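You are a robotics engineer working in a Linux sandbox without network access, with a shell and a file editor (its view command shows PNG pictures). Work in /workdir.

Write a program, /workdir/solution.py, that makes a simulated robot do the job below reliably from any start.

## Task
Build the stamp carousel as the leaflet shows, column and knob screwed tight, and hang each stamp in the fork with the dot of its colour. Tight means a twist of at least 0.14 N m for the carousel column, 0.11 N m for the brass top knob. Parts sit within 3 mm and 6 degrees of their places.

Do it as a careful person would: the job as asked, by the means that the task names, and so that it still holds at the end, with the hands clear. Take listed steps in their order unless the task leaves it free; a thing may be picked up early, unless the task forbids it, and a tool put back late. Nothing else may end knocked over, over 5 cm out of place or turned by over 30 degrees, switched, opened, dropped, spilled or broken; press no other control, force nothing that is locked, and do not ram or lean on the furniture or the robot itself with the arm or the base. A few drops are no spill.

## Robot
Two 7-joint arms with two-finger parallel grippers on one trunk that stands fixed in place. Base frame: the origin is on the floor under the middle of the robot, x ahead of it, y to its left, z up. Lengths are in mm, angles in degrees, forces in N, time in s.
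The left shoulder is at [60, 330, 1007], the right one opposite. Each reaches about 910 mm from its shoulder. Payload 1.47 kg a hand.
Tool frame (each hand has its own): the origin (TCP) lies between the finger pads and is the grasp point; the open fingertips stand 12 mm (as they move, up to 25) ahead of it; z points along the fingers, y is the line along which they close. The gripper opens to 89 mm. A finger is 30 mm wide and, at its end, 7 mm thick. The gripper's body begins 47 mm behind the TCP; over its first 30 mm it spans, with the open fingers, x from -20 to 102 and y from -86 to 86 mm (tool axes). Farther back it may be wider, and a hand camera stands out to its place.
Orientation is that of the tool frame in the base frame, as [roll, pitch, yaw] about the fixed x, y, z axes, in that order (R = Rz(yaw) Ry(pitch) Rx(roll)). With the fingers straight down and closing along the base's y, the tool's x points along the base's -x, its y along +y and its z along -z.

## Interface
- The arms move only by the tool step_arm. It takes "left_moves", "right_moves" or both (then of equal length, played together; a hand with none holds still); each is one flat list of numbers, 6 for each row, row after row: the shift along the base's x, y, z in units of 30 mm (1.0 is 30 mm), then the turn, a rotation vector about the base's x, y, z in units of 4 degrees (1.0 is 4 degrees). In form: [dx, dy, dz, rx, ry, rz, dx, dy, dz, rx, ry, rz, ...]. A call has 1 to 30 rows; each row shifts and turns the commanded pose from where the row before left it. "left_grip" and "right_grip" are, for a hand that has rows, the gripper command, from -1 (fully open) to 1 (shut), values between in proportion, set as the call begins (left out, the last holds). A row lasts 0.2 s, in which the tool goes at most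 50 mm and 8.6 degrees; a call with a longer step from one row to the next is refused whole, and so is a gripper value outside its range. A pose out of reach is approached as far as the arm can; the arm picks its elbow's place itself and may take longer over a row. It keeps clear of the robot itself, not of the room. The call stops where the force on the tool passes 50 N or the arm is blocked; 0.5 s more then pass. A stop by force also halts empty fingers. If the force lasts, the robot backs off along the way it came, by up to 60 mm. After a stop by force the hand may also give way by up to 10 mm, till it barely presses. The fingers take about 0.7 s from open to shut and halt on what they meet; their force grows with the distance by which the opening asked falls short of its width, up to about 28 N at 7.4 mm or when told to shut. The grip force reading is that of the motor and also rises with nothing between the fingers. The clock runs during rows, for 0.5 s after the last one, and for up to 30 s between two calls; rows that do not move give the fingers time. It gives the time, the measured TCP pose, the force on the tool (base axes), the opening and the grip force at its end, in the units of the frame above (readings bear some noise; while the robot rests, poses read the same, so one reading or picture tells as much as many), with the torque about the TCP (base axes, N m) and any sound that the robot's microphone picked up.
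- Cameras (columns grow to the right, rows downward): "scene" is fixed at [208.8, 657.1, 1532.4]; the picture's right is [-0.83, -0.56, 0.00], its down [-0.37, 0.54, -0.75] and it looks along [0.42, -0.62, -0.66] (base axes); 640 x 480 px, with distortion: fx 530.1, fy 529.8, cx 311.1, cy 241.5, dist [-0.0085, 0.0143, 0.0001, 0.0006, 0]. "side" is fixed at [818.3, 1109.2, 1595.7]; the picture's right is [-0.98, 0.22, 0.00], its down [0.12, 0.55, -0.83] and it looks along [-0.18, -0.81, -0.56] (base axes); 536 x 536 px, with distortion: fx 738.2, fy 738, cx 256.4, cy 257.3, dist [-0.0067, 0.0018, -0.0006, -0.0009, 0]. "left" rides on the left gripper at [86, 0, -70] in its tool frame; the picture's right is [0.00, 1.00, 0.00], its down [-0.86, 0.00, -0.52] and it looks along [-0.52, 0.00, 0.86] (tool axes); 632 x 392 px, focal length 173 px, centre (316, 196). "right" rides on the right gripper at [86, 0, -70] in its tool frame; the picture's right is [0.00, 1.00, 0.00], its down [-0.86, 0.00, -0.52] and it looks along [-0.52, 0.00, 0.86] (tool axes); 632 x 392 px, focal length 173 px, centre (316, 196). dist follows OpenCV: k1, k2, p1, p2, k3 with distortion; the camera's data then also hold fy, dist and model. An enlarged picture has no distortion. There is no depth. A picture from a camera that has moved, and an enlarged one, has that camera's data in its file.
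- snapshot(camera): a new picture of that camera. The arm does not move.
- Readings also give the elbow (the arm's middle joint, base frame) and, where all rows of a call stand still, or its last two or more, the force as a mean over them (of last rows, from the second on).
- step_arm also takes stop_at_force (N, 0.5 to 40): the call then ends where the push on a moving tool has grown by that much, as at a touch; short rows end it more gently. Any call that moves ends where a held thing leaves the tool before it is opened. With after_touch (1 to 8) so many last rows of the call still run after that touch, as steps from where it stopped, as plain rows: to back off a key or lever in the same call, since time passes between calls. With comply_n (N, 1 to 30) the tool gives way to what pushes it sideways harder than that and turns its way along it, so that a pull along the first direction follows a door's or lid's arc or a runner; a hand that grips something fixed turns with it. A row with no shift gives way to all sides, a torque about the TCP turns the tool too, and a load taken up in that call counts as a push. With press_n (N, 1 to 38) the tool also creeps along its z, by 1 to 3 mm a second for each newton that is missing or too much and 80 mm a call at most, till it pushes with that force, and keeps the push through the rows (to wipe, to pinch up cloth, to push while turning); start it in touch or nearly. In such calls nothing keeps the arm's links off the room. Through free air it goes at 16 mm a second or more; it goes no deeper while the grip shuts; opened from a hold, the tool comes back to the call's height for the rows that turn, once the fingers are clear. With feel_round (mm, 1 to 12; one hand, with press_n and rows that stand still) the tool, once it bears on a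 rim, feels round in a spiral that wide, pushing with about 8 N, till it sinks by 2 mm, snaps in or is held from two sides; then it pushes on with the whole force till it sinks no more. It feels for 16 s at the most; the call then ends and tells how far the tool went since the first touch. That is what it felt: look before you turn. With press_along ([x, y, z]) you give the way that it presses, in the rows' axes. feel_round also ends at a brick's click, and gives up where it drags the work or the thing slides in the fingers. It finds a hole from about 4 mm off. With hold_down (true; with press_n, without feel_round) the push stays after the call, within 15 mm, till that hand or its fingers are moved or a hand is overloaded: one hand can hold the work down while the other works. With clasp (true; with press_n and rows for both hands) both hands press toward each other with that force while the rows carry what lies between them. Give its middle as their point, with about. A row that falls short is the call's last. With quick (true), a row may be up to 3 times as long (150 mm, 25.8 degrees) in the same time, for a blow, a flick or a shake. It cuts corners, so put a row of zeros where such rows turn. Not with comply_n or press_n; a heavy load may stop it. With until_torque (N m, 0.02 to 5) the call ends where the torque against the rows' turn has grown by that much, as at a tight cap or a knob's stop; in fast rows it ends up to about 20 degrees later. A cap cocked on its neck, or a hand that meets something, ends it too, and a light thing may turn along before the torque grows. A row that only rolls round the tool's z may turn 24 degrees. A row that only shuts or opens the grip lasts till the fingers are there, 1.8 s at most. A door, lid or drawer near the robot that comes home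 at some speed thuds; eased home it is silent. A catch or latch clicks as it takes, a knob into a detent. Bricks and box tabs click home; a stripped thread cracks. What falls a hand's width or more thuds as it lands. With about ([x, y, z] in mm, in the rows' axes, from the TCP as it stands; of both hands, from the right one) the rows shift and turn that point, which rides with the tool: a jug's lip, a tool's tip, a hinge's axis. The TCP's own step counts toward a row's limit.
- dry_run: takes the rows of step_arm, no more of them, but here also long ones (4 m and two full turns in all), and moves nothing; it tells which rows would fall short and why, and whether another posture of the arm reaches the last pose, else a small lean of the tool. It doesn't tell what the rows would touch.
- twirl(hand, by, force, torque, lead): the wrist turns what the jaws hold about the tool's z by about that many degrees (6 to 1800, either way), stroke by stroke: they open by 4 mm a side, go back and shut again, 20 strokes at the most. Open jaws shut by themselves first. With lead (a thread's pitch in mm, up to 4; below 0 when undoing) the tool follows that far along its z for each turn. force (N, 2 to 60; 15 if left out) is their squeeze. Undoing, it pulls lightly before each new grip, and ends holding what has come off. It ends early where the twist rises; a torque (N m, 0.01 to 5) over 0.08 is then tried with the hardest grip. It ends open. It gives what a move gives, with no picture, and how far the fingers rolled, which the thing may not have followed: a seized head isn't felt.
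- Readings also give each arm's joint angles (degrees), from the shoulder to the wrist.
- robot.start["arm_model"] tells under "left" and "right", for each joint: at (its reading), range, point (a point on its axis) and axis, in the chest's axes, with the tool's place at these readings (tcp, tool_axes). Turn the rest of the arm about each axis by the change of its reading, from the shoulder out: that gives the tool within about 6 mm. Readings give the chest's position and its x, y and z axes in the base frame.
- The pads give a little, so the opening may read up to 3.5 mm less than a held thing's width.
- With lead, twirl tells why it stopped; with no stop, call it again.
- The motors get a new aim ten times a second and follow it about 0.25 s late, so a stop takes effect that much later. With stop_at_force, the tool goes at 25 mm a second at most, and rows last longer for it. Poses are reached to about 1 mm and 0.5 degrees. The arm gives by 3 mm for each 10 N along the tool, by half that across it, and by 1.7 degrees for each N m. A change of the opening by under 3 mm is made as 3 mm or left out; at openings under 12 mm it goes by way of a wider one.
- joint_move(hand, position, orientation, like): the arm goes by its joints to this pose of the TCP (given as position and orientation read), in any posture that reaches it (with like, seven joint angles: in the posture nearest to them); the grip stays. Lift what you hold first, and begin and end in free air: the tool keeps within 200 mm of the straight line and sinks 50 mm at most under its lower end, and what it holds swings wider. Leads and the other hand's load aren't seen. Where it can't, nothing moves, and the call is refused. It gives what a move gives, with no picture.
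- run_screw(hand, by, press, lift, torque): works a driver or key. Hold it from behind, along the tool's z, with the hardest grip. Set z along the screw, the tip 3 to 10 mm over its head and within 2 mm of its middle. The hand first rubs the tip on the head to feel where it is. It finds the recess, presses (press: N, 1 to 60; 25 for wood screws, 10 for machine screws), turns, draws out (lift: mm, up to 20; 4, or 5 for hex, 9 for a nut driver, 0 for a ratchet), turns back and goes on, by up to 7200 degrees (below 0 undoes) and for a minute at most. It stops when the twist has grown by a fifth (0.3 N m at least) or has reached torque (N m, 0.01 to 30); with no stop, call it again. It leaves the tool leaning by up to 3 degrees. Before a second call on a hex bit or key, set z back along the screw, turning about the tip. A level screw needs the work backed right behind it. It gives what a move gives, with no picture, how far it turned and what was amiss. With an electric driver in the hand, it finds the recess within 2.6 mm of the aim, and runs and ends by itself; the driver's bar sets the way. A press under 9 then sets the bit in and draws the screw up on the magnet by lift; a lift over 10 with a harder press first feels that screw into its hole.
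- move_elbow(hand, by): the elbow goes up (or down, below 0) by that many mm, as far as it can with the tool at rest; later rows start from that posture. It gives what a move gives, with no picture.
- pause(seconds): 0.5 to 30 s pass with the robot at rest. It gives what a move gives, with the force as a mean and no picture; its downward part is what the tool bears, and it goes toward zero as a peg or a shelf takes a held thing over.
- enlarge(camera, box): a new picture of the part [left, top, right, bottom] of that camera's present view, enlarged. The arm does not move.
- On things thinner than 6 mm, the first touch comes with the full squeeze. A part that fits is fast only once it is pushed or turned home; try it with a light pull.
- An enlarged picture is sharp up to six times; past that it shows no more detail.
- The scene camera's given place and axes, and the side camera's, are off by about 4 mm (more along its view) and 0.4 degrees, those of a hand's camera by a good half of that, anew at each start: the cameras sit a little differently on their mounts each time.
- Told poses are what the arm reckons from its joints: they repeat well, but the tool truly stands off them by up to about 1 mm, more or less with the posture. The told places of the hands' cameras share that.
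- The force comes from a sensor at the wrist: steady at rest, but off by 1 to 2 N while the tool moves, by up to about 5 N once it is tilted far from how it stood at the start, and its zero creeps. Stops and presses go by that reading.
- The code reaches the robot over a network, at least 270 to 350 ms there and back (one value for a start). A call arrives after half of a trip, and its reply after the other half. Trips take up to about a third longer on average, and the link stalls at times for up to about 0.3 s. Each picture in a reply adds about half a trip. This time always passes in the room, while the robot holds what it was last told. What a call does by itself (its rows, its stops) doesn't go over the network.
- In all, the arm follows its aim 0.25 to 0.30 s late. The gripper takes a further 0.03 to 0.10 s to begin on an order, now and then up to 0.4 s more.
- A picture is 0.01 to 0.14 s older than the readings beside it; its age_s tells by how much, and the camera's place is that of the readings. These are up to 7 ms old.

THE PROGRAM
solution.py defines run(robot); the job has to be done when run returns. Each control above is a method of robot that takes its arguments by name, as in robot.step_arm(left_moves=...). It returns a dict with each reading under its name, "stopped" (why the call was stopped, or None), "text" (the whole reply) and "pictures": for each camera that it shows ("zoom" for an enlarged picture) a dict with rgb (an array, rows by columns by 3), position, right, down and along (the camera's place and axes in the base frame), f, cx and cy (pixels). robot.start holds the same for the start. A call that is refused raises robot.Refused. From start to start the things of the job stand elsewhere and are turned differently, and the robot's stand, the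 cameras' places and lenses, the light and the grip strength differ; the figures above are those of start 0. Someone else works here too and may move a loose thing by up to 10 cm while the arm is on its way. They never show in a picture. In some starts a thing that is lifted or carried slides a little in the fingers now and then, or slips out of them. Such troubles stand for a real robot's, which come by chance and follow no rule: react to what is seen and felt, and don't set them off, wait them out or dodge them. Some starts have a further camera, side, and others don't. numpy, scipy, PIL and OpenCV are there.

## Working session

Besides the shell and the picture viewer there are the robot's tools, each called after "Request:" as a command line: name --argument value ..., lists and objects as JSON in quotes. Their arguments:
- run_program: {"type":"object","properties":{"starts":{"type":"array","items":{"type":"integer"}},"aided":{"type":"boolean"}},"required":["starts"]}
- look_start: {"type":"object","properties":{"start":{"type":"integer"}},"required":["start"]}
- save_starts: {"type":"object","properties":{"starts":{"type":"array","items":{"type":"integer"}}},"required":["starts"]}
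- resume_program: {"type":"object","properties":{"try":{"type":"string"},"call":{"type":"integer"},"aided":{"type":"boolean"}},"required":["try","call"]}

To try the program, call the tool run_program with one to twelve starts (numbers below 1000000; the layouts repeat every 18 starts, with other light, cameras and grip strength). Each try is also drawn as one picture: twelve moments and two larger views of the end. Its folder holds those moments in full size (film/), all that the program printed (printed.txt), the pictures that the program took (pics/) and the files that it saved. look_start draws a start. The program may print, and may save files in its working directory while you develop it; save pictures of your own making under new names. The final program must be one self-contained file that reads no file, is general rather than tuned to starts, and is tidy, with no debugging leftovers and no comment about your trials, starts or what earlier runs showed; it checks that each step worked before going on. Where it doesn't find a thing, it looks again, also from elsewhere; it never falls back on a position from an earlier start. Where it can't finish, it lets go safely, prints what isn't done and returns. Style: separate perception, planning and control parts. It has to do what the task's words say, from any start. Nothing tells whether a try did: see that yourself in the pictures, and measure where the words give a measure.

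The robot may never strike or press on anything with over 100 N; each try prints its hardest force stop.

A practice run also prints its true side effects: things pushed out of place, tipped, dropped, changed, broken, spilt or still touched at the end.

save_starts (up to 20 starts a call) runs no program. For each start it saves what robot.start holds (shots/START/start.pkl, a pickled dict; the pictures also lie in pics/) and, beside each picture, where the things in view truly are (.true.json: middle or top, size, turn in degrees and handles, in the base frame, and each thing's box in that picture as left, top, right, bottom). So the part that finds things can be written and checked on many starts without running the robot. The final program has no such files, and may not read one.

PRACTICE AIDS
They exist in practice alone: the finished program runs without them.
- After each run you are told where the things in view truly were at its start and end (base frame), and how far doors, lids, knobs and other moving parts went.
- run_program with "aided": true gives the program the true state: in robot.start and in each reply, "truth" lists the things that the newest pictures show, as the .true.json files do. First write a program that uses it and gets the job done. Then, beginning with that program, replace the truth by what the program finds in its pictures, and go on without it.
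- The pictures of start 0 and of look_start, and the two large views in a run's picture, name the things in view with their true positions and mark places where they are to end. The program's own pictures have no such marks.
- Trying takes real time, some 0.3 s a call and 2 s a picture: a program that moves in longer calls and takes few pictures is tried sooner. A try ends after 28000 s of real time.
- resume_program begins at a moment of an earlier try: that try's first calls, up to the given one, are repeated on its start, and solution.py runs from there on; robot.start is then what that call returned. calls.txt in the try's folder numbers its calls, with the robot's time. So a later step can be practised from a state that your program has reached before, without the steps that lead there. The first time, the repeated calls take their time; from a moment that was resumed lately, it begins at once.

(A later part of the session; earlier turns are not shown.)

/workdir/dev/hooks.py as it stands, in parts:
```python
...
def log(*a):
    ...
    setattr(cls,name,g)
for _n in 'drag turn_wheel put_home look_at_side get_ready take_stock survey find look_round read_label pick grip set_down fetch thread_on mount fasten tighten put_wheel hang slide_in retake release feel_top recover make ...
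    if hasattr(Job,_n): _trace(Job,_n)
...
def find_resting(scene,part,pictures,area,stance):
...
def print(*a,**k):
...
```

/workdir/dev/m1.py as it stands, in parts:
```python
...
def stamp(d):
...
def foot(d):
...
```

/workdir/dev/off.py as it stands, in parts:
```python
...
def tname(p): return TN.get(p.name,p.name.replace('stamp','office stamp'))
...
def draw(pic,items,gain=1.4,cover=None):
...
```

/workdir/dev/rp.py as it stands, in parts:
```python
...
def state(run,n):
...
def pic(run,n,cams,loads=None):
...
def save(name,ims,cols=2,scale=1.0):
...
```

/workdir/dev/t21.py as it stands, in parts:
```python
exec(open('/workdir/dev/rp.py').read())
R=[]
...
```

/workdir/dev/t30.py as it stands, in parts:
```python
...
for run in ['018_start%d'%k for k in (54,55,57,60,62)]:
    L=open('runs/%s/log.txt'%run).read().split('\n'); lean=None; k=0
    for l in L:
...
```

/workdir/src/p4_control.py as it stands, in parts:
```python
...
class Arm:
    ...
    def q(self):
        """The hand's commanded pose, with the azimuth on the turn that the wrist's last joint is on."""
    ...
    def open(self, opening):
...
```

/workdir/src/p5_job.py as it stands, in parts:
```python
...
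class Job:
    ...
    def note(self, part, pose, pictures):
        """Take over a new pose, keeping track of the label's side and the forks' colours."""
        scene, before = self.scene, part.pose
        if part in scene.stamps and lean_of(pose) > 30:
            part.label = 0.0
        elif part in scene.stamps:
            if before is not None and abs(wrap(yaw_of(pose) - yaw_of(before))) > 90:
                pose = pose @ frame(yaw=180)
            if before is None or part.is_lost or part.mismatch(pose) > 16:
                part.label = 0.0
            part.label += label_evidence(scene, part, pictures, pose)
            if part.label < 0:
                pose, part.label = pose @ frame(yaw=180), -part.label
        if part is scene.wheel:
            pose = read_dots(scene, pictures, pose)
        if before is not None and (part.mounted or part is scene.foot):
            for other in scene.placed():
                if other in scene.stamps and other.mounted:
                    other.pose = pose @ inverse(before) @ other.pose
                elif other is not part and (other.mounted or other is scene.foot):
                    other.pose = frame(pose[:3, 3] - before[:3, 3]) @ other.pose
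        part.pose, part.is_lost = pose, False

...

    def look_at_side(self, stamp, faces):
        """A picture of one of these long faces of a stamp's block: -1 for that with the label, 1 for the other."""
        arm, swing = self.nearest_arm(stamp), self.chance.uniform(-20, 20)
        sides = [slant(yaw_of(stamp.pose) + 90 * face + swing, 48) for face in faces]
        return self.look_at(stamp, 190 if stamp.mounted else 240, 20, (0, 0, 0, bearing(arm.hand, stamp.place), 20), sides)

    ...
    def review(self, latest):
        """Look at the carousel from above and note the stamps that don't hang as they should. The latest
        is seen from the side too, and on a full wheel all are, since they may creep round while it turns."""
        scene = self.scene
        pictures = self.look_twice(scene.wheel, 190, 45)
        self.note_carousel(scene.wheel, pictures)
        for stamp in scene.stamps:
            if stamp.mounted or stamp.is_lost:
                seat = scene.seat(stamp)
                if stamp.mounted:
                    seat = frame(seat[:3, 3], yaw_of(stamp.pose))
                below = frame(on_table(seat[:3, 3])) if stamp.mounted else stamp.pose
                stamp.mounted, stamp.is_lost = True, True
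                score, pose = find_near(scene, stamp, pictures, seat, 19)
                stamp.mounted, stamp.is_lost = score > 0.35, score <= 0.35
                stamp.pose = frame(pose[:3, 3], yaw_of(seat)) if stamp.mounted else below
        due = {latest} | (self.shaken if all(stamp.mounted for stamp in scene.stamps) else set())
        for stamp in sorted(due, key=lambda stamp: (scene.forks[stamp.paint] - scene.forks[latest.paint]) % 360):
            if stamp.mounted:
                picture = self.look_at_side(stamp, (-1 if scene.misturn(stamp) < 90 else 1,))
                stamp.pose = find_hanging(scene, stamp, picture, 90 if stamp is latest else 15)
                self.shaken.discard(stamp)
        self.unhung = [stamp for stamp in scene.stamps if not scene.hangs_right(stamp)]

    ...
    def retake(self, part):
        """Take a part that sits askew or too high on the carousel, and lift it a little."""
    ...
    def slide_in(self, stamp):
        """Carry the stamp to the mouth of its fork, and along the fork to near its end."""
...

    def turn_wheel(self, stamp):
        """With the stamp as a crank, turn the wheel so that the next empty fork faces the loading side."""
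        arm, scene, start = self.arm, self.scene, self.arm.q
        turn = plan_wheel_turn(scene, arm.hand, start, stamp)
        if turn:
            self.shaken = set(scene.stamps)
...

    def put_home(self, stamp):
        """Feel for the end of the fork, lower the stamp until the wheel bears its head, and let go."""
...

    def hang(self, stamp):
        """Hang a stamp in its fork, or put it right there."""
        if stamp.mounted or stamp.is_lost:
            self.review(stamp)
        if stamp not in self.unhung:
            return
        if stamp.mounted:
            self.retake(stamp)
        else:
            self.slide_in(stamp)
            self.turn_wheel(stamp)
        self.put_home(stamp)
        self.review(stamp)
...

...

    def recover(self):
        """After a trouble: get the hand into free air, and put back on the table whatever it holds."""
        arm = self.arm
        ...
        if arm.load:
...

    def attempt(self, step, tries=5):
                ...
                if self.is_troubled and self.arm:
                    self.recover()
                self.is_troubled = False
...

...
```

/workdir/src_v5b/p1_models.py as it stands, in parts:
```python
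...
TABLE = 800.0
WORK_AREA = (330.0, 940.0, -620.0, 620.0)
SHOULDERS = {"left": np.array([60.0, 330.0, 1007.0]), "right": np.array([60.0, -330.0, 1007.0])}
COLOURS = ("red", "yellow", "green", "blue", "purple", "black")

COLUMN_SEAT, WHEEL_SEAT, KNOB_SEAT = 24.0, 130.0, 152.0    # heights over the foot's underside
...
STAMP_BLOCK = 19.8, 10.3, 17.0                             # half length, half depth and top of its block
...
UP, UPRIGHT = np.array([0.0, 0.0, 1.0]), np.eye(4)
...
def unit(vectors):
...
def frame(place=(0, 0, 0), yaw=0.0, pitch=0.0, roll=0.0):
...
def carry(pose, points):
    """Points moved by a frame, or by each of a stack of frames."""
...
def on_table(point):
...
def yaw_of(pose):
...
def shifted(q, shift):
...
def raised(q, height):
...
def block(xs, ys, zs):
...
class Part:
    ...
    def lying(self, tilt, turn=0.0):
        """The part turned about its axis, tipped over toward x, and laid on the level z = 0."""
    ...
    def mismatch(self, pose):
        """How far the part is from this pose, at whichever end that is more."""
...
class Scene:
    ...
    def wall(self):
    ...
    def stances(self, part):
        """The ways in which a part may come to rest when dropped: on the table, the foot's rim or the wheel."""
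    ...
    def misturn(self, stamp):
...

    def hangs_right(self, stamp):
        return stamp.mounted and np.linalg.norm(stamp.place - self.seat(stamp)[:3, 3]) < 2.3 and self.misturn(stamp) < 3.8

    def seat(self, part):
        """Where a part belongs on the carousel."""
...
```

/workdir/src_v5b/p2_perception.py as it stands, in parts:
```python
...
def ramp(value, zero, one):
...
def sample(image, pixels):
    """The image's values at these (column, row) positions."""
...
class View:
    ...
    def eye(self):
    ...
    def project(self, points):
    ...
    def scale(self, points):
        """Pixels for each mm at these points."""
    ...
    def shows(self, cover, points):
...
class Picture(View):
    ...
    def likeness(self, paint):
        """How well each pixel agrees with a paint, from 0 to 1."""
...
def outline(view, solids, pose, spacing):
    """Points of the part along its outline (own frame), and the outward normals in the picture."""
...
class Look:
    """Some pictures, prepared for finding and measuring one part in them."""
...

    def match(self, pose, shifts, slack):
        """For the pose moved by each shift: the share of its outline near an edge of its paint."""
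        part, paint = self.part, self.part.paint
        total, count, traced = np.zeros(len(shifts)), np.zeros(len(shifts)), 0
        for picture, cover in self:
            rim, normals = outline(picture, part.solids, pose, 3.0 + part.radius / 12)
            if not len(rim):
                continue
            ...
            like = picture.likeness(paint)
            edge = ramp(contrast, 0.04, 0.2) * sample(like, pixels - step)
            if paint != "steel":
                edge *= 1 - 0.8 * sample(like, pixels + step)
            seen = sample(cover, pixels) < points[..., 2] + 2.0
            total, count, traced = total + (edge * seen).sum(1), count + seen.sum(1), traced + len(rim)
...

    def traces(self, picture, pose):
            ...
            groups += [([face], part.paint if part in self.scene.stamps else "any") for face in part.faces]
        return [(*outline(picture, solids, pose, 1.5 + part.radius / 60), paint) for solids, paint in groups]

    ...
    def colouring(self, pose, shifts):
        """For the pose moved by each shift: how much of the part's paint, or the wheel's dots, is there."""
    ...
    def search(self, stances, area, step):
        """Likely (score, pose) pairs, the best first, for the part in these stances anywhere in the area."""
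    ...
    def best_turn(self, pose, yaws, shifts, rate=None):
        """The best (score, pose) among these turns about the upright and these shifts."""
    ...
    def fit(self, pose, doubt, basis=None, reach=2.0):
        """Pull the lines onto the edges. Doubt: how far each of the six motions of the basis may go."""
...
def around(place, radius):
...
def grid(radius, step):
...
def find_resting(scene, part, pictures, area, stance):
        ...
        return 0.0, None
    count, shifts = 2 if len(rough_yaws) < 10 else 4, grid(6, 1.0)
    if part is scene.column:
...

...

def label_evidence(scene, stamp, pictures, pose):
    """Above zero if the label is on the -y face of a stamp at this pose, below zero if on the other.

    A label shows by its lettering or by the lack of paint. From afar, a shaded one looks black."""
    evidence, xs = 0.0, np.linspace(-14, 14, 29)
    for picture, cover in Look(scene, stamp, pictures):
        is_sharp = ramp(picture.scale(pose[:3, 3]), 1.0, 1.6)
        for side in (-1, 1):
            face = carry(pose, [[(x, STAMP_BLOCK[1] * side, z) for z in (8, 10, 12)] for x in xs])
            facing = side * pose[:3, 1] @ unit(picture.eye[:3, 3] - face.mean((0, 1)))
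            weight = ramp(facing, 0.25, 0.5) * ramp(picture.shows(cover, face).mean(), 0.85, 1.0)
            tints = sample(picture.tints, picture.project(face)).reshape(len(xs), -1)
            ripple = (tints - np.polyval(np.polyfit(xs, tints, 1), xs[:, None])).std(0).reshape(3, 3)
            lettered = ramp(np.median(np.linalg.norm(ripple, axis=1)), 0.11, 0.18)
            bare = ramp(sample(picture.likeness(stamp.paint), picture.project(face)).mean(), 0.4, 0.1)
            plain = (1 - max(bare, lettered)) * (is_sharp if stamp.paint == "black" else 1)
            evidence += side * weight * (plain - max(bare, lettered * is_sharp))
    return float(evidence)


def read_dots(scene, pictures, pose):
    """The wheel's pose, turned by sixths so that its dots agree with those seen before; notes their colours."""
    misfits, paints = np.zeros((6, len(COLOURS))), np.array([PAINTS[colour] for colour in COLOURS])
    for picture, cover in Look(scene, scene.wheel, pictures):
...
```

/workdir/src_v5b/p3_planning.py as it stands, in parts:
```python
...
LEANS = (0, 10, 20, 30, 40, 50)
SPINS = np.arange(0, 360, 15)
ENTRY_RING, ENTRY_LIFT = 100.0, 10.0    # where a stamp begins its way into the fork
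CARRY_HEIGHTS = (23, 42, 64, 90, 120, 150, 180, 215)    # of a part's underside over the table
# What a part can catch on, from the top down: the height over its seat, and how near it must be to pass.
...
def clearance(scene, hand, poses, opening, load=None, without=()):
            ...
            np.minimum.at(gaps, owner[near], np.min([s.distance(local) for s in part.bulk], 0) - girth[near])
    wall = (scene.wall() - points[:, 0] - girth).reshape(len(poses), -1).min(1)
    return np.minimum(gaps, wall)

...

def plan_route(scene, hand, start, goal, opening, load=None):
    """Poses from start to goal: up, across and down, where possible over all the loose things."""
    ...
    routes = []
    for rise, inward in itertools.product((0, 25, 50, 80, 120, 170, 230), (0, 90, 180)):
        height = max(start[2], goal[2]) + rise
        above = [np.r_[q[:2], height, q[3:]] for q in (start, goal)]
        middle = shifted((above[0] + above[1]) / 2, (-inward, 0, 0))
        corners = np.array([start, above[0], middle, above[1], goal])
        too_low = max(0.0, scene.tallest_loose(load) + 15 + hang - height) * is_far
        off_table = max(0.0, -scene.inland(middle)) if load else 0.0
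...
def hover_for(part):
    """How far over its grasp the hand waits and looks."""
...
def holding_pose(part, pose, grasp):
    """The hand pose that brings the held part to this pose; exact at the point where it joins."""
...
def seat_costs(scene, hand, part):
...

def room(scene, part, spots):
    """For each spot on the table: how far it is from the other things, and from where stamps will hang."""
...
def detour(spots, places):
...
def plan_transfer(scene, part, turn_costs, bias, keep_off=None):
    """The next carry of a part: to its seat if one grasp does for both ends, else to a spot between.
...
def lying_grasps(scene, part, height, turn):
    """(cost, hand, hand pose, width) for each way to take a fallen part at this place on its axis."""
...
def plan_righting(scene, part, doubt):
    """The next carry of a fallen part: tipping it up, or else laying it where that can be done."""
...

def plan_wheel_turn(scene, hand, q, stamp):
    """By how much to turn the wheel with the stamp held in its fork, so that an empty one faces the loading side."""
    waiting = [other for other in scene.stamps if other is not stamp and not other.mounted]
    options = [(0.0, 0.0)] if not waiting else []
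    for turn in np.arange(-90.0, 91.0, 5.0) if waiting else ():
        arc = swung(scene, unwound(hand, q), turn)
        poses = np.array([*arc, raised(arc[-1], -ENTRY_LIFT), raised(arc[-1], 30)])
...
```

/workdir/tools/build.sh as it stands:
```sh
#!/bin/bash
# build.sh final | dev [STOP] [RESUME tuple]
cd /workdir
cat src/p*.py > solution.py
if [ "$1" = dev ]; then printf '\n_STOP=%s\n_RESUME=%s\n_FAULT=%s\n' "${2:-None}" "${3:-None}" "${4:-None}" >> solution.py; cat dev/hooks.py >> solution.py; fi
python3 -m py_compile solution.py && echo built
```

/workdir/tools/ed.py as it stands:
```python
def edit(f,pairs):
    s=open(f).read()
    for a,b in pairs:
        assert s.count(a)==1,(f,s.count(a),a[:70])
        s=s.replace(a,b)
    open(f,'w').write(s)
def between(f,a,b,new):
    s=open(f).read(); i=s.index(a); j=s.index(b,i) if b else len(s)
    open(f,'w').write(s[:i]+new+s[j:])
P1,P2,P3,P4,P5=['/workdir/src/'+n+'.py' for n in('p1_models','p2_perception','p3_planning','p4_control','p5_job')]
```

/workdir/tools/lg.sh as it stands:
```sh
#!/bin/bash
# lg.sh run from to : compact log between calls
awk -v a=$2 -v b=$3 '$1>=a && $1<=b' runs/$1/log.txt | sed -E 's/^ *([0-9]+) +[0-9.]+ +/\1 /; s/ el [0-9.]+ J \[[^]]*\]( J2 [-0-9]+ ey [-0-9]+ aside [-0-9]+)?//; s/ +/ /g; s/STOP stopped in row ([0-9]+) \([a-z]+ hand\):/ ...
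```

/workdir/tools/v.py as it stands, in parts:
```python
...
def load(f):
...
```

```bash
cd /workdir; cat > dev/t39.py <<'E'
import sys; sys.argv=['','cf']
exec(open('/workdir/dev/t38.py').read().split("cases=")[0])
cases=pickle.load(open('dev/lying.pkl','rb')); ims=[]
for k,(run,name,rad,ns,t) in enumerate(cases):
    if t['tilt']!=89 or 'black' not in name: continue
    S,cams,loads,T,by=state(run,ns[1])
    st=by[name]; P=[pic(run,n,cams) for n in ns]; st.is_lost=True; L=Look(S,st,P)
    base=st.falls[0]; base=frame(-carry(base,(0,0,37))*(1,1,0))@base
    s,pose=L.best_turn(frame(on_table(np.array(t['centre'],float)))@base,range(0,360,3),grid(3,1))
    print(run,ns,s,yaw_of(pose),t['yaw'],'match',L.match(pose,np.zeros((1,3)),3.4),'col',L.colouring(pose,np.zeros((1,3))))
    f=L.search([frame(TABLE*UP,y)@st.falls[0] for y in range(0,360,15)],around(st.spot,rad),4.5)
    print(' ',[(round(a,2),int(st.mismatch.__func__(type('X',(),dict(pose=pose,height=74,yaws=(0,)))(),b))) for a,b in f[:30]])
    for p in P:
        c=p.project(carry(pose,(0,0,37))).astype(int); im=draw(p,[(st.solids,pose)],gain=2.0); x,y=np.clip(c-(100,80),0,(432,232)); ims.append(cv2.resize(im[y:y+160,x:x+200],None,fx=2.5,fy=2.5))
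save('k',ims,2)
E
python3 dev/t39.py
```

```text
019_start66 [461, 463] 0.669628577842507 -18.00000000000047 163.0 match [0.32] col [1.]
  [(np.float64(0.37), 77), (np.float64(0.36), 14), (np.float64(0.36), 21), (np.float64(0.35), 74), (np.float64(0.35), 75), (np.float64(0.31), 75), (np.float64(0.3), 77), (np.float64(0.29), 31), (np.float64(0.29), 25), (np.float64(0.29), 96), (np.float64(0.28), 90), (np.float64(0.28), 44), (np.float64(0.28), 88), (np.float64(0.27), 73), (np.float64(0.27), 87), (np.float64(0.27), 91), (np.float64(0.27), 123), (np.float64(0.25), 74), (np.float64(0.25), 81), (np.float64(0.25), 101), (np.float64(0.24), 65), (np.float64(0.24), 186), (np.float64(0.24), 66), (np.float64(0.23), 170), (np.float64(0.23), 49), (np.float64(0.23), 75), (np.float64(0.22), 86), (np.float64(0.22), 98), (np.float64(0.22), 53), (np.float64(0.22), 59)]
019_start70 [310, 312] 0.6404526816038638 53.99999999999953 -125.0 match [0.25] col [1.]
  [(np.float64(0.34), 90), (np.float64(0.32), 91), (np.float64(0.32), 65), (np.float64(0.31), 144), (np.float64(0.31), 89), (np.float64(0.3), 86), (np.float64(0.3), 82), (np.float64(0.3), 92), (np.float64(0.3), 15), (np.float64(0.3), 14), (np.float64(0.29), 91), (np.float64(0.29), 72), (np.float64(0.29), 7), (np.float64(0.29), 51), (np.float64(0.28), 74), (np.float64(0.28), 64), (np.float64(0.28), 56), (np.float64(0.28), 43), (np.float64(0.27), 24), (np.float64(0.27), 55), (np.float64(0.27), 53), (np.float64(0.26), 77), (np.float64(0.26), 20), (np.float64(0.26), 98), (np.float64(0.26), 147), (np.float64(0.25), 79), (np.float64(0.25), 95), (np.float64(0.25), 99), (np.float64(0.25), 80), (np.float64(0.24), 33)]
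019_start70 [353, 355] 0.6682800380879901 56.999999999999545 -125.0 match [0.2] col [1.]
  [(np.float64(0.4), 15), (np.float64(0.37), 89), (np.float64(0.35), 46), (np.float64(0.35), 22), (np.float64(0.34), 20), (np.float64(0.34), 87), (np.float64(0.33), 26), (np.float64(0.32), 55), (np.float64(0.31), 96), (np.float64(0.29), 56), (np.float64(0.29), 91), (np.float64(0.28), 88), (np.float64(0.27), 35), (np.float64(0.23), 95), (np.float64(0.22), 52), (np.float64(0.22), 114), (np.float64(0.22), 58), (np.float64(0.22), 83), (np.float64(0.21), 47), (np.float64(0.21), 106), (np.float64(0.2), 72), (np.float64(0.19), 65), (np.float64(0.18), 78), (np.float64(0.18), 84)]
```

View /workdir/view/k.png

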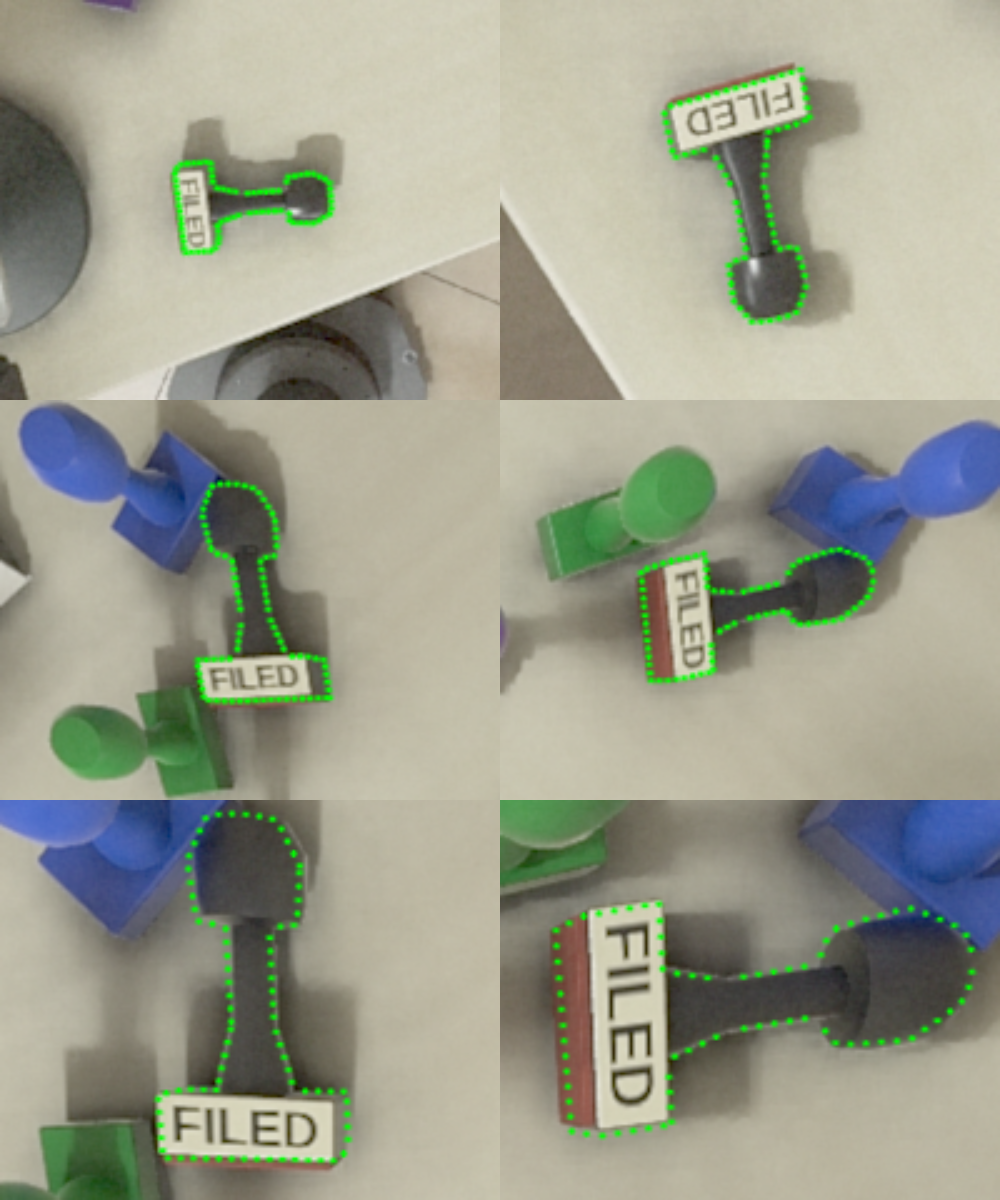

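```bash
cd /workdir; python3 - <<'E'
exec(open('tools/ed.py').read())
edit(P2,[('''        total, count, traced = np.zeros(len(shifts)), np.zeros(len(shifts)), 0
        for picture, cover in self:
            rim, normals = outline(picture, part.solids, pose, 3.0 + part.radius / 12)
''','''        total, count, traced = np.zeros(len(shifts)), np.zeros(len(shifts)), 0
        for picture, cover in self:
            rim, normals = outline(picture, part.solids, pose, 3.0 + part.radius / 12)
'''),
('''            edge = ramp(contrast, 0.04, 0.2) * sample(like, pixels - step)
            if paint != "steel":
                edge *= 1 - 0.8 * sample(like, pixels + step)
''','''            agreement = sample(like, pixels - step) * (1 - 0.8 * sample(like, pixels + step) * (paint != "steel"))
            if self.may_show_label(pose):
                agreement = np.maximum(agreement, 0.7 * (rim[:, 2] < STAMP_BLOCK[2] + 0.1))
            edge = ramp(contrast, 0.04, 0.2) * agreement
'''),
('''    def match(self, pose, shifts, slack):''','''    def may_show_label(self, pose):
        """Whether the part is a stamp that lies on a long face of its block, perhaps with the label up."""
        return self.part in self.scene.stamps and abs(pose[2, 1]) > 0.7

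    def match(self, pose, shifts, slack):'''),
('''        return [(*outline(picture, solids, pose, 1.5''','''        if self.may_show_label(pose):
            length, depth, top = STAMP_BLOCK
            groups.append(([block((-length, length), (depth * np.sign(pose[2, 1]),), (3, top))], "any"))
        return [(*outline(picture, solids, pose, 1.5'''),
('''    count, shifts = 2 if len(rough_yaws) < 10 else 4, grid(6, 1.0)''','''    count, shifts = 2 if len(rough_yaws) < 10 else 8, grid(6, 1.0)'''),
('''            plain = (1 - max(bare, lettered)) * (is_sharp if stamp.paint == "black" else 1)
            evidence += side * weight * (plain - max(bare, lettered * is_sharp))''',
'''            plain = (1 - max(bare, lettered)) * (is_sharp if stamp.paint == "black" else 1)
            evidence += side * weight * (plain - max(bare, lettered * is_sharp))''')])
E
python3 dev/t38.py x; grep -n "label_evidence" dev/*.py | cut -c1-150
```

```text
015_start4 blue s 261 true 2 got 2 0.58(9) 0.43(4) 0.71(4) OK 1s
015_start4 blue s 286 true 1 got 1 0.49(13) 0.77(2) 0.61(3) OK 1s
015_start4 blue s 364 true 1 got 1 0.50(15) 0.82(2) 0.65(2) OK 1s
015_start4 blue s 388 true 1 got 1 0.31(23) 0.81(1) 0.73(1) OK 1s
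015_start7 black  309 true 2 got 2 0.48(6) 0.44(1) 0.74(1) OK 2s
017_start64 yellow 207 true 1 got 1 0.22(27) 0.69(2) 0.53(3) OK 1s
017_start64 yellow 287 true 1 got 1 0.27(15) 0.70(2) 0.50(1) OK 1s
019_start66 black  461 true 1 got 1 0.43(94) 0.67(1) 0.55(4) OK 2s
019_start70 black  310 true 1 got 1 0.27(6) 0.64(1) 0.48(3) OK 2s
019_start70 black  353 true 1 got 1 0.36(3) 0.67(1) 0.49(2) OK 1s
019_start73 green  325 true 2 got 2 0.23(29) 0.44(3) 0.64(3) OK 1s
019_start73 green  351 true 1 got 1 0.27(19) 0.72(1) 0.61(1) OK 1s
019_start73 green  374 true 1 got 1 0.23(11) 0.73(1) 0.52(3) OK 1s
019_start73 green  532 true 1 got 1 0.28(11) 0.73(2) 0.60(1) OK 1s
x margins [0.05 0.08 0.11 0.11 0.13 0.15 0.15 0.16 0.17 0.18 0.18 0.2  0.2  0.21 0.39 0.43 0.45 0.45 0.49 0.49 0.49 0.52 0.53 0.54 0.56 0.58 0.61]
dev/hooks.py:56:    p=_fh(scene,stamp,picture,span); log('hanging',stamp.name,'sharp %.1f'%Look(scene,stamp,[picture]).square_up(stamp.pose,span,4.0)[
dev/t1.py:18:            ev=label_evidence(S,p,P,p.pose); o+=' %.0f L%.1f'%(wrap(yaw_of(p.pose)+(180 if ev<0 else 0)-tr['yaw']),abs(ev))
dev/t20.py:13:        st=by['black stamp']; ev=label_evidence(S,st,[p],pose)
dev/t21.py:18:            R.append((s,n,COLOURS.index(c),fac,p.scale(pose[:3,3]),label_evidence(S,st,[p],P),st.mounted))
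dev/t33.py:8:    print(s,yaw_of(pose),label_evidence(S,st,[p],pose),p.scale(pose[:3,3]))
```

```bash
cd /workdir; cat dev/t21.py; cat > dev/t40.py <<'E'
exec(open('/workdir/dev/rp.py').read())
import re
def feats(S,stamp,picture,pose):
    xs=np.linspace(-14,14,29); cover=picture.cover(S,stamp); out=[]
    for side in (-1,1):
        face = carry(pose, [[(x, STAMP_BLOCK[1] * side, z) for z in (8, 10, 12)] for x in xs])
        facing = side * pose[:3, 1] @ unit(picture.eye[:3, 3] - face.mean((0, 1)))
        weight = ramp(facing, 0.25, 0.5) * ramp(picture.shows(cover, face).mean(), 0.85, 1.0)
        tints = sample(picture.tints, picture.project(face)).reshape(len(xs), -1)
        ripple = (tints - np.polyval(np.polyfit(xs, tints, 1), xs[:, None])).std(0).reshape(3, 3)
        if weight>0.3: out.append((side,weight,np.median(np.linalg.norm(ripple, axis=1)),sample(picture.likeness(stamp.paint), picture.project(face)).mean(),picture.scale(pose[:3,3])))
    return out
R=[]
for run in sorted(glob.glob('runs/01[79]_*')):
    run=run[5:]; L=open('runs/%s/log.txt'%run).read().splitlines()
    for i,l in enumerate(L):
        m=re.match(r' *(\d+) +[\d.]+ +(seen|hanging) (\w+ stamp) ',l)
        if not m or not any('look_at_side' in x for x in L[max(0,i-6):i]): continue
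        n=int(m[1]); S,cams,loads,T,by=state(run,n); st=by[m[3]]; t=T[tname(st)]
        if t['tilt']>3: continue
        p=pic(run,n,cams); pose=frame(np.array(t['centre'],float)-37*UP,t['yaw'])
        pose=Look(S,st,[p]).fit(pose,(3,3,0,0,0,3))
        for f in feats(S,st,p,pose): R.append((COLOURS.index(st.paint),*f,st.mounted,int(run[-2:]),n))
R=np.array(R); np.save('/tmp/R.npy',R)
for c in range(6):
    for side in (-1,1):
        r=R[(R[:,0]==c)&(R[:,1]==side)]
        if len(r): print(COLOURS[c],'label' if side<0 else 'plain',len(r),'ripple',np.percentile(r[:,3],[0,10,50,90,100]).round(2),'share',np.percentile(r[:,4],[0,10,50,90,100]).round(2),'scale',r[:,5].min().round(1))
E
python3 dev/t40.py
```

```text
exec(open('/workdir/dev/rp.py').read())
R=[]
for s in range(12):
    run='015_start%d'%s
    for n in pics(run):
        if n<40: continue
        S,cams,loads,T,by=state(run,n); p=None
        for c in COLOURS:
            t=T.get(c+' office stamp'); st=by[c+' stamp']
            if not t or t['tilt']>3 or (t['centre'][2]>840 and not st.mounted) or st.pose is None or st.is_lost: continue
            pose=frame([*t['centre'][:2],t['centre'][2]-37],t['yaw'])
            if np.linalg.norm(pose[:3,3]-st.place)>4: continue
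            if p is None: p=pic(run,n,cams,loads)
            px=p.project(carry(pose,[(0,0,10)]))[0]
            if not(20<px[0]<p.size[0]-20 and 20<px[1]<p.size[1]-20): continue
            P=Look(S,st,[p]).fit(pose,(1,1,0,0,0,1)) if not st.mounted else pose
            fac=pose[:3,1]@unit(p.eye[:3,3]-pose[:3,3])
            R.append((s,n,COLOURS.index(c),fac,p.scale(pose[:3,3]),label_evidence(S,st,[p],P),st.mounted))
R=np.array(R,float); print(len(R)); print('wrong',R[R[:,5]<-0.02])
for b in (0,1):
  for lo,hi in((0,1.3),(1.3,9)):
    for sg in (-1,1):
        A=R[((R[:,2]==5)==b)&(R[:,4]>lo)&(R[:,4]<hi)&(R[:,3]*sg>0.55)&(R[:,6]==0)]; print(b,lo,sg,np.sort(A[:,5]).round(1)[:40])
red label 26 ripple [0.17 0.26 0.33 0.47 0.59] share [0. 0. 0. 0. 0.] scale 2.7
red plain 3 ripple [0.05 0.06 0.06 0.08 0.08] share [0.99 1.   1.   1.   1.  ] scale 3.2
yellow label 32 ripple [0.15 0.22 0.3  0.48 0.57] share [0. 0. 0. 0. 0.] scale 2.8
green label 32 ripple [0.26 0.38 0.46 0.59 0.8 ] share [0. 0. 0. 0. 0.] scale 3.0
green plain 16 ripple [0.03 0.04 0.06 0.07 0.49] share [0.77 1.   1.   1.   1.  ] scale 2.6
blue label 23 ripple [0.21 0.27 0.36 0.44 0.56] share [0. 0. 0. 0. 0.] scale 2.9
blue plain 7 ripple [0.02 0.03 0.04 0.05 0.06] share [1. 1. 1. 1. 1.] scale 2.8
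purple label 34 ripple [0.16 0.29 0.39 0.52 0.6 ] share [0.   0.   0.   0.   0.05] scale 2.8
purple plain 5 ripple [0.02 0.02 0.04 0.05 0.05] share [0.98 0.99 1.   1.   1.  ] scale 2.6
black label 30 ripple [0.26 0.35 0.41 0.58 0.81] share [0.02 0.17 0.3  0.83 0.95] scale 2.7
black plain 7 ripple [0.03 0.03 0.04 0.08 0.1 ] share [1. 1. 1. 1. 1.] scale 3.1
```

```bash
cd /workdir; python3 - <<'E'
exec(open('tools/ed.py').read())
between(P2,'def label_evidence','def read_dots','''def label_evidence(scene, stamp, pictures, pose):
    """Above zero if the label is on the -y face of a stamp at this pose, below zero if on the other.

    A label shows by the lack of paint. A shaded one looks black, so on the black stamp its lettering counts."""
    evidence, xs = 0.0, np.linspace(-14, 14, 29)
    for picture, cover in Look(scene, stamp, pictures):
        for side in (-1, 1):
            face = carry(pose, [[(x, STAMP_BLOCK[1] * side, z) for z in (8, 10, 12)] for x in xs])
            facing = side * pose[:3, 1] @ unit(picture.eye[:3, 3] - face.mean((0, 1)))
            weight = ramp(facing, 0.25, 0.5) * ramp(picture.shows(cover, face).mean(), 0.85, 1.0)
            labelled = ramp(sample(picture.likeness(stamp.paint), picture.project(face)).mean(), 0.4, 0.1)
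            plain = 1 - labelled
            if stamp.paint == "black":
                tints = sample(picture.tints, picture.project(face)).reshape(len(xs), -1)
                ripple = (tints - np.polyval(np.polyfit(xs, tints, 1), xs[:, None])).std(0).reshape(3, 3)
                lettered = ramp(np.median(np.linalg.norm(ripple, axis=1)), 0.11, 0.18)
                sharp = ramp(picture.scale(pose[:3, 3]), 1.0, 1.6)
                labelled, plain = max(labelled, lettered * sharp), min(plain, 1 - lettered) * sharp
            evidence += side * weight * (plain - labelled)
    return float(evidence)


''')
edit(P1,[('''WORK_AREA = (330.0, 940.0, -620.0, 620.0)
''','''WORK_AREA = (330.0, 940.0, -620.0, 620.0)
SIDE_ROOM = 660.0                                          # furniture may stand farther out than this
''')])
edit(P3,[('''    wall = (scene.wall() - points[:, 0] - girth).reshape(len(poses), -1).min(1)
    return np.minimum(gaps, wall)''','''    walls = np.minimum(scene.wall() - points[:, 0], SIDE_ROOM - np.abs(points[:, 1])) - girth
    return np.minimum(gaps, walls.reshape(len(poses), -1).min(1))'''),
('''def plan_route(scene, hand, start, goal, opening, load=None):''','''def stepped_back(scene, q, distance):
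    """The pose moved away from the carousel, if it is so low and near that the wheel may overhang the hand."""
    if not scene.wheel.mounted or q[2] > TABLE + WHEEL_SEAT or detour(q[:3], [scene.foot.place]) > 190:
        return q
    return shifted(q, distance * unit(on_table(q) - scene.foot.spot))


def plan_route(scene, hand, start, goal, opening, load=None):'''),
('''    for rise, inward in itertools.product((0, 25, 50, 80, 120, 170, 230), (0, 90, 180)):
        height = max(start[2], goal[2]) + rise
        above = [np.r_[q[:2], height, q[3:]] for q in (start, goal)]
        middle = shifted((above[0] + above[1]) / 2, (-inward, 0, 0))
        corners = np.array([start, above[0], middle, above[1], goal])
''','''    for rise, inward, back in itertools.product((0, 25, 50, 80, 120, 170, 230), (0, 90, 180), (0, 60)):
        height, below = max(start[2], goal[2]) + rise, [stepped_back(scene, q, back) for q in (start, goal)]
        if back and np.allclose(below, [start, goal]):
            continue
        above = [np.r_[q[:2], height, q[3:]] for q in below]
        middle = shifted((above[0] + above[1]) / 2, (-inward, 0, 0))
        corners = np.array([start, below[0], above[0], middle, above[1], below[1], goal])
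''')])
E
tools/lg.sh 019_start75 159 172 200 | grep -v "seen.* 0\.[0-3]"; tools/lg.sh 019_start68 190 199 200 | grep -v "seen.* 0\.[0-3]"; cat dev/t27.py
```

```text
159 . l 1 {'left_grip': 1.0} [589.3 97.4 969.9 -20.5 0. ] F [-0.3 0.1 0. ] tw -0.000 w 0.0 
159 PRINT Trouble: the knob slipped out of the fingers
159 > recover
160 . l 13 f6.0 [ 589.1 97.4 1015.6 -20.5 0.1] F [-0.1 0. 0. ] tw -0.000 w 0.0 
160 > fasten knob
160 > mount knob 6.00
160 > fetch knob 
160 > find knob
160 > look_round knob 130
161 . l 1 {'left_grip': -1.0} [ 588.8 97.3 1015.5 -20.5 -0.2] F [0.2 0.3 0.2] tw 0.000 w 88.8 
162 . l 10 [ 505.1 186.6 1035.2 17.2 15.1] F [-0.2 0.2 0.2] tw 0.006 w 88.8 
164 . l 15 [ 466.7 94.7 1035. -62.3 15.1] F [-0.3 0.1 0.3] tw 0.010 w 88.8 
165 < look_round True 
165 > measure_carousel [635.3 8.6 982.5 -30. 0. ]
166 . l 15 [ 543.6 -7.9 1012.9 10. -0.3] F [-0.3 0.2 0.3] tw 0.000 w 88.8 
168 . l 15 [ 603.7 96.9 1013. -70. 0. ] F [-0.2 0.1 0.1] tw 0.010 w 88.8 
169 near wheel 0.91 d [ 0.07 -0.07 0. ] ERR [ 0.41 -0.43 0.5 ] yaw 0.1 tilt 0
169 > pick knob T(left to [-30. 0.] lean 0 [635. 9. 952.])True 
170 . l 1 {'left_grip': -0.12359550561797761} [ 603.7 96.9 1013. -69.9 0. ] F [-0.1 0.2 0.2] tw 0.010 w 49.6 
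170 PRINT Trouble: there is no free way for the left hand
170 > recover
171 . l 13 f6.0 [ 603.7 97.2 1058.3 -70. 0. ] F [-0.5 0.1 0.3] tw -0.000 w 49.6 
171 > fasten knob
171 > mount knob 6.00
171 > fetch knob 
171 > measure_carousel [635.4 8.6 982.5 -30. 0. ]
172 . l 17 [ 543.3 -7. 1013.2 9.8 -0.1] F [0. 0.1 0.4] tw 0.010 w 49.6 
190 . r 1 {'right_grip': 1.0} [609. 31.1 980.8 40.5 0.2] F [-0.1 0.1 0.2] tw -0.000 w 0.0 
190 PRINT Trouble: the knob slipped out of the fingers
190 > recover
191 . r 13 f6.0 [ 609.2 31.6 1026.2 40.5 0.2] F [-0.1 0.2 0.2] tw -0.020 w 0.0 
191 > fasten knob
191 > mount knob 6.00
191 > fetch knob 
191 > find knob
191 > look_round knob 130
192 . r 1 {'right_grip': -1.0} [ 609.2 31.5 1026.2 40.5 0.2] F [-0.2 0.1 0.4] tw -0.020 w 88.8 
193 . r 9 [ 487.6 20.5 1034.8 69.4 15. ] F [-0.3 0.3 0.2] tw -0.008 w 88.8 
195 . r 16 [ 392.9 -14.9 1010.6 -10.6 14.8] F [-0.2 -0.3 0. ] tw -0.032 w 88.8 
196 < look_round True 
196 > make_room knob
196 < make_room False 
196 PRINT Trouble: the fallen knob can't be stood up
196 > recover
197 . r 13 f6.0 [ 392.6 -15.3 1055.7 -10.6 14.8] F [-0.3 0.1 -0.1] tw -0.032 w 88.8 
197 > fasten knob
197 > mount knob 6.00
197 > fetch knob 
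197 > make_room knob
197 < make_room False 
197 PRINT Trouble: the fallen knob can't be stood up
197 > recover
198 . r 13 f6.0 [ 392.6 -15.6 1101.4 -10.6 14.8] F [-0.4 -0.2 0.1] tw -0.021 w 88.8 
198 > fasten knob
198 > mount knob 6.00
198 > fetch knob 
198 > make_room knob
198 < make_room False 
198 PRINT Trouble: the fallen knob can't be stood up
198 > recover
198 > fasten knob
198 > mount knob 6.00
198 > fetch knob 
198 > make_room knob
198 < make_room False 
198 PRINT Trouble: the fallen knob can't be stood up
198 > recover
198 > fasten knob
198 > mount knob 6.00
198 > fetch knob 
198 > make_room knob
198 < make_room False 
198 PRINT Trouble: the fallen knob can't be stood up
198 > recover
198 > fasten knob
198 > mount knob 6.00
198 > fetch knob 
198 > make_room knob
198 < make_room False 
198 PRINT Trouble: the fallen knob can't be stood up
198 === STEP 5 call 198
198 > recover
198 > park
199 . r 18 [ 399.9 -501. 1130.6 -25.2 0.3] F [0. 0.1 0.5] tw -0.030 w 88.8 
199 PRINT Not done: screw the knob on, hang the red stamp, hang the yellow stamp, hang the green stamp, hang the blue stamp, hang the purple stamp, hang the black stamp
199 FINAL red [ 87.29 -79. -150.19 0. ]
199 FINAL yellow [186.24 -79. -31.8 0. ]
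199 FINAL green [229.31 -79. 61.37 0. ]
199 FINAL blue [108.32 -79. 0.09 0. ]
199 FINAL purple [ 97.42 -79. 32.27 0. ]
199 FINAL black [161.12 -79. 63.73 0. ]
# parts lying near the built carousel: can they be righted / dragged?
__name__='x'; exec(open('dev/t4.py').read())
doubt=lambda shape=None: np.zeros(shape) if shape else 0.0
for i in map(int,sys.argv[1:]):
    rng=np.random.default_rng(i); S=scene_for(i,rng); out=[]
    S.loading_side=plan_loading_side(S)
    for p in (S.column,S.wheel,S.knob): p.pose=S.seat(p); p.mounted=True
    S.forks={c:60.0*k for k,c in enumerate(COLOURS)}; S.wheel.pose=S.wheel.pose@frame(yaw=S.loading_side)
    for p in S.stamps[3:]: p.pose=S.seat(p); p.mounted=True
    for trial in range(3):
        p=S.stamps[0]; keep=p.pose
        while 1:
            st=[UPRIGHT,*p.falls][rng.integers(3)]; pl=S.foot.spot+rng.uniform(75,150)*heading(S.loading_side+rng.uniform(-70,70)); p.pose=frame(pl,rng.uniform(-180,180))@st
            pts=carry(p.pose,p.skin)
            if min(s.distance(carry(inverse(o.pose),pts)).min() for o in S.placed([p]) for s in o.bulk)>1: break
        seq='%d'%i; t0=time.time()
        for k in range(6):
            d=p.spot-S.foot.spot; seq+=' [r%d lean%d]'%(np.linalg.norm(d),round(lean_of(p.pose)))
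            try:
                if p.is_fallen: T=plan_righting(S,p,doubt)
                else: T=plan_transfer(S,p,np.where(SPINS==0,0,np.inf),np.zeros((2,len(LEANS),24)))
            except Crowded:
                seq+=' STUCK'; break
            if T.is_final: seq+=' final'; break
            p.pose=T.target
            if lean_of(p.pose)<5: p.pose=frame(p.spot,yaw_of(p.pose)); continue
            p.pose=frame(p.spot,np.degrees(np.arctan2(p.pose[1,2],p.pose[0,2])))@p.stance()
        print(seq,'%.1fs'%(time.time()-t0),flush=True); p.pose=keep
```

```bash
cd /workdir; cat > dev/t41.py <<'E'
import re,glob,sys,pickle,numpy as np,os
for run in sorted(sum([glob.glob('runs/%s_*'%r) for r in sys.argv[1:]],[])):
    L=open(run+'/log.txt').read().splitlines(); out=[]
    f=sorted(glob.glob(run+'/st/step02.pkl'))
    if not f: continue
    foot=pickle.load(open(f[0],'rb'))['poses']['foot'][0][:3,3]
    for i,l in enumerate(L):
        m=re.search(r'PRINT Trouble: the (.*) (slipped|slid)',l)
        if not m or any('INJECT' in x for x in L[i-9:i]): continue
        d=[x for x in L[:i] if re.match(r' *\d+ +[\d.]+ +\. ',x)][-1]; q=np.array(re.search(r'\[([^\]]*)\] F',re.sub(r'\{.*\}','',d))[1].split(),float)
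        out.append('%s %s r%d z%d'%(m[1].split()[0],m[2][:4],np.hypot(*(q[:2]-foot[:2])),q[2]-800))
    print(run[5:],out,L[-8].split('PRINT')[-1][:40] if 0 else [x.split('PRINT ')[1][:50] for x in L if 'Not done' in x])
E
python3 dev/t41.py 015 017 019
cat > dev/t42.py <<'E'
exec(open('/workdir/dev/rp.py').read())
doubt=lambda shape=None: np.zeros(shape) if shape else 0.0
S,cams,loads,T,by=state('019_start75',169); k=by['knob']
plan=plan_transfer(S,k,0*SPINS,np.zeros((2,len(LEANS),24)))
g=raised(holding_pose(k,k.pose,plan.grasp),hover_for(k)); print(g)
r=plan_route(S,plan.hand,np.array([603.7,96.9,1013.,-69.9,0]),g,50); print(r[::4].round())
S,cams,loads,T,by=state('019_start68',196); k=by['knob']; P=[pic('019_start68',n,cams) for n in (194,196)]
f=[find_resting(S,k,P,around(k.spot,130),s) for s in S.stances(k)]; k.pose=max(f,key=lambda o:o[0])[1]; k.is_lost=False; print(k.pose.round(1),S.foot.place)
print([(round(c),h,q.round().tolist()) for c,h,q,w in lying_grasps(S,k,k.balance,0)][:20])
plan=plan_righting(S,k,doubt); print(plan.__dict__)
E
python3 dev/t42.py
```

```text
015_start0 [] []
015_start1 [] []
015_start10 ['wheel slip r193 z142', 'black slip r76 z293'] ['Not done: hang the black stamp']
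015_start11 [] []
015_start2 [] []
015_start3 ['yellow slip r101 z171'] []
015_start4 ['blue slip r221 z172', 'blue slip r282 z126', 'blue slip r234 z85'] []
015_start5 [] []
015_start6 [] []
015_start7 ['black slip r169 z172'] []
015_start8 [] ['Not done: screw the knob on, hang the red stamp, h']
015_start9 ['purple slip r149 z190', 'black slip r95 z293'] ['Not done: hang the purple stamp, hang the black st']
017_start54 [] []
017_start55 [] []
017_start56 ['column slid r154 z126'] ['Not done: screw the column on, put the wheel on, s']
017_start57 [] []
017_start58 [] []
017_start59 [] []
017_start60 ['red slip r143 z122'] []
017_start61 [] []
017_start62 [] []
017_start63 ['purple slip r121 z123'] []
017_start64 ['yellow slip r242 z99'] ['Not done: hang the yellow stamp']
017_start65 [] []
019_start66 [] []
019_start67 ['wheel slip r208 z53', 'knob slip r272 z54', 'knob slip r266 z53', 'purple slip r204 z105', 'black slip r190 z109'] []
019_start68 ['wheel slip r157 z115'] ['Not done: screw the knob on, hang the red stamp, h']
019_start69 [] ['Not done: put the wheel on, screw the knob on, han']
019_start70 ['wheel slip r184 z87', 'black slip r220 z132'] ['Not done: hang the green stamp']
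019_start71 [] ['Not done: put the wheel on, screw the knob on, han']
019_start72 ['wheel slip r209 z69', 'knob slip r186 z63', 'yellow slip r105 z173'] ['Not done: hang the black stamp']
019_start73 ['yellow slip r160 z105', 'green slip r195 z86', 'green slip r217 z74'] []
019_start74 [] ['Not done: put the wheel on, screw the knob on, han']
019_start75 [] ['Not done: screw the knob on, hang the red stamp, h']
019_start76 [] ['Not done: put the wheel on, screw the knob on, han']
019_start77 [] []
[588.93  97.4  880.1   30.     0.  ]
[[ 604.   97. 1013.  -70.    0.]
 [ 597.  105. 1013.  -54.    0.]
 [ 591.  114. 1013.  -39.    0.]
 [ 584.  122. 1013.  -23.    0.]
 [ 577.  130. 1013.   -8.    0.]
 [ 571.  138. 1013.    7.    0.]
 [ 564.  147. 1013.   23.    0.]
 [ 561.  151.  994.   30.    0.]
 [ 561.  151.  959.   30.    0.]
 [ 561.  151.  925.   30.    0.]
 [ 561.  151.  890.   30.    0.]
 [ 573.  128.  880.   30.    0.]
 [ 589.   97.  880.   30.    0.]]
[[ -1.    0.    0.  606.4]
 [  0.    1.    0.   39.5]
 [ -0.    0.   -1.  826.6]
 [  0.    0.    0.    1. ]] [624.71 -36.39 800.  ]
[]Traceback (most recent call last):
  File "/workdir/dev/t42.py", line 10, in <module>
    plan=plan_righting(S,k,doubt); print(plan.__dict__)
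  File "sol", line 1442, in plan_righting
Crowded: the fallen knob can't be stood up
```

```bash
cd /workdir; python3 - <<'E'
exec(open('tools/ed.py').read())
edit(P1,[('''    def hangs_right(self, stamp):
        return stamp.mounted and np.linalg.norm(stamp.place - self.seat(stamp)[:3, 3]) < 2.3 and self.misturn(stamp) < 3.8
''','''    def off_seat(self, stamp):
        return np.linalg.norm(stamp.place - self.seat(stamp)[:3, 3])

    def hangs_right(self, stamp):
        return stamp.mounted and self.off_seat(stamp) < 2.3 and self.misturn(stamp) < 3.8
''')])
edit(P3,[('''CARRY_HEIGHTS = (''','''FORK_TURN = 60.0                        # the most by which a stamp is turned while it is in its fork
CARRY_HEIGHTS = ('''),
('''    if part in scene.stamps:
        costs = costs + np.roll(''','''    if part in scene.stamps and scene.misturn(part) < FORK_TURN:
        costs = costs + np.roll('''),
('''def plan_wheel_turn(scene, hand, q, stamp):
    """By how much to turn the wheel with the stamp held in its fork, so that an empty one faces the loading side."""
    waiting = [other for other in scene.stamps if other is not stamp and not other.mounted]
    options = [(0.0, 0.0)] if not waiting else []
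    for turn in np.arange(-90.0, 91.0, 5.0) if waiting else ():
''','''def plan_wheel_turn(scene, hand, q, stamp, waiting):
    """By how much to turn the wheel with the held stamp, so that a waiting one's fork faces the loading side."""
    options = []
    for turn in np.arange(-90.0, 91.0, 5.0):
'''),
('''def room(scene, part, spots):''','''def is_fork_in_reach(scene, stamp):
    return any(np.isfinite(seat_costs(scene, hand, stamp)).any() for hand in SHOULDERS)


def room(scene, part, spots):''')])
edit(P5,[('''            if stamp.mounted:
                picture = self.look_at_side(''','''            if stamp.mounted and scene.off_seat(stamp) < 6:
                picture = self.look_at_side('''),
('''    def turn_wheel(self, stamp):
        """With the stamp as a crank, turn the wheel so that the next empty fork faces the loading side."""
        arm, scene, start = self.arm, self.scene, self.arm.q
        turn = plan_wheel_turn(scene, arm.hand, start, stamp)
''','''    def turn_wheel(self, stamp, waiting):
        """With the held stamp as a crank, turn the wheel so that a waiting one's fork faces the loading side."""
        arm, scene, start = self.arm, self.scene, self.arm.q
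        turn = plan_wheel_turn(scene, arm.hand, start, stamp, waiting) if waiting else 0.0
'''),
('''    def hang(self, stamp):
        """Hang a stamp in its fork, or put it right there."""
        if stamp.mounted or stamp.is_lost:
            self.review(stamp)
        if stamp not in self.unhung:
            return
        if stamp.mounted:
            self.retake(stamp)
        else:
            self.slide_in(stamp)
            self.turn_wheel(stamp)
''','''    def bring_round(self, stamp):
        """If no hand reaches the stamp's fork, turn the wheel by a stamp that hangs in reach."""
        scene = self.scene
        for _ in range(3):
            cranks = [other for other in scene.stamps if other.mounted and other is not stamp]
            if not cranks or is_fork_in_reach(scene, stamp):
                return
            crank = min(cranks, key=scene.off_loading_side)
            self.retake(crank)
            self.turn_wheel(crank, [stamp])
            self.put_home(crank)
            self.review(crank)

    def hang(self, stamp):
        """Hang a stamp in its fork, or put it right there."""
        if stamp.mounted or stamp.is_lost:
            self.review(stamp)
        if stamp not in self.unhung:
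            return
        self.bring_round(stamp)
        if stamp.mounted and self.scene.misturn(stamp) >= FORK_TURN:
            self.retake(stamp)
            self.put_back()
            stamp.label = 0.0
        if stamp.mounted:
            self.retake(stamp)
        else:
            self.slide_in(stamp)
            self.turn_wheel(stamp, [other for other in self.unhung if other is not stamp])
'''),
('''    def recover(self):
        """After a trouble: get the hand into free air, and put back on the table whatever it holds."""''','''    def put_back(self):
        """Get the hand into free air, and put back on the table whatever it holds."""'''),
('self.recover()','self.put_back()')])
edit('dev/hooks.py',[('feel_top recover make_room','feel_top put_back bring_round make_room')])
E
tools/build.sh dev; grep -n "plan_wheel_turn" dev/*.py
```

```text
built
dev/t25.py:28:                t=plan_wheel_turn(S,h,raised(q,10),p); out+='t%d'%t; q=swung(S,q,t)[-1]; S.wheel.pose=S.wheel.pose@frame(yaw=t); tg=S.seat(p)
```

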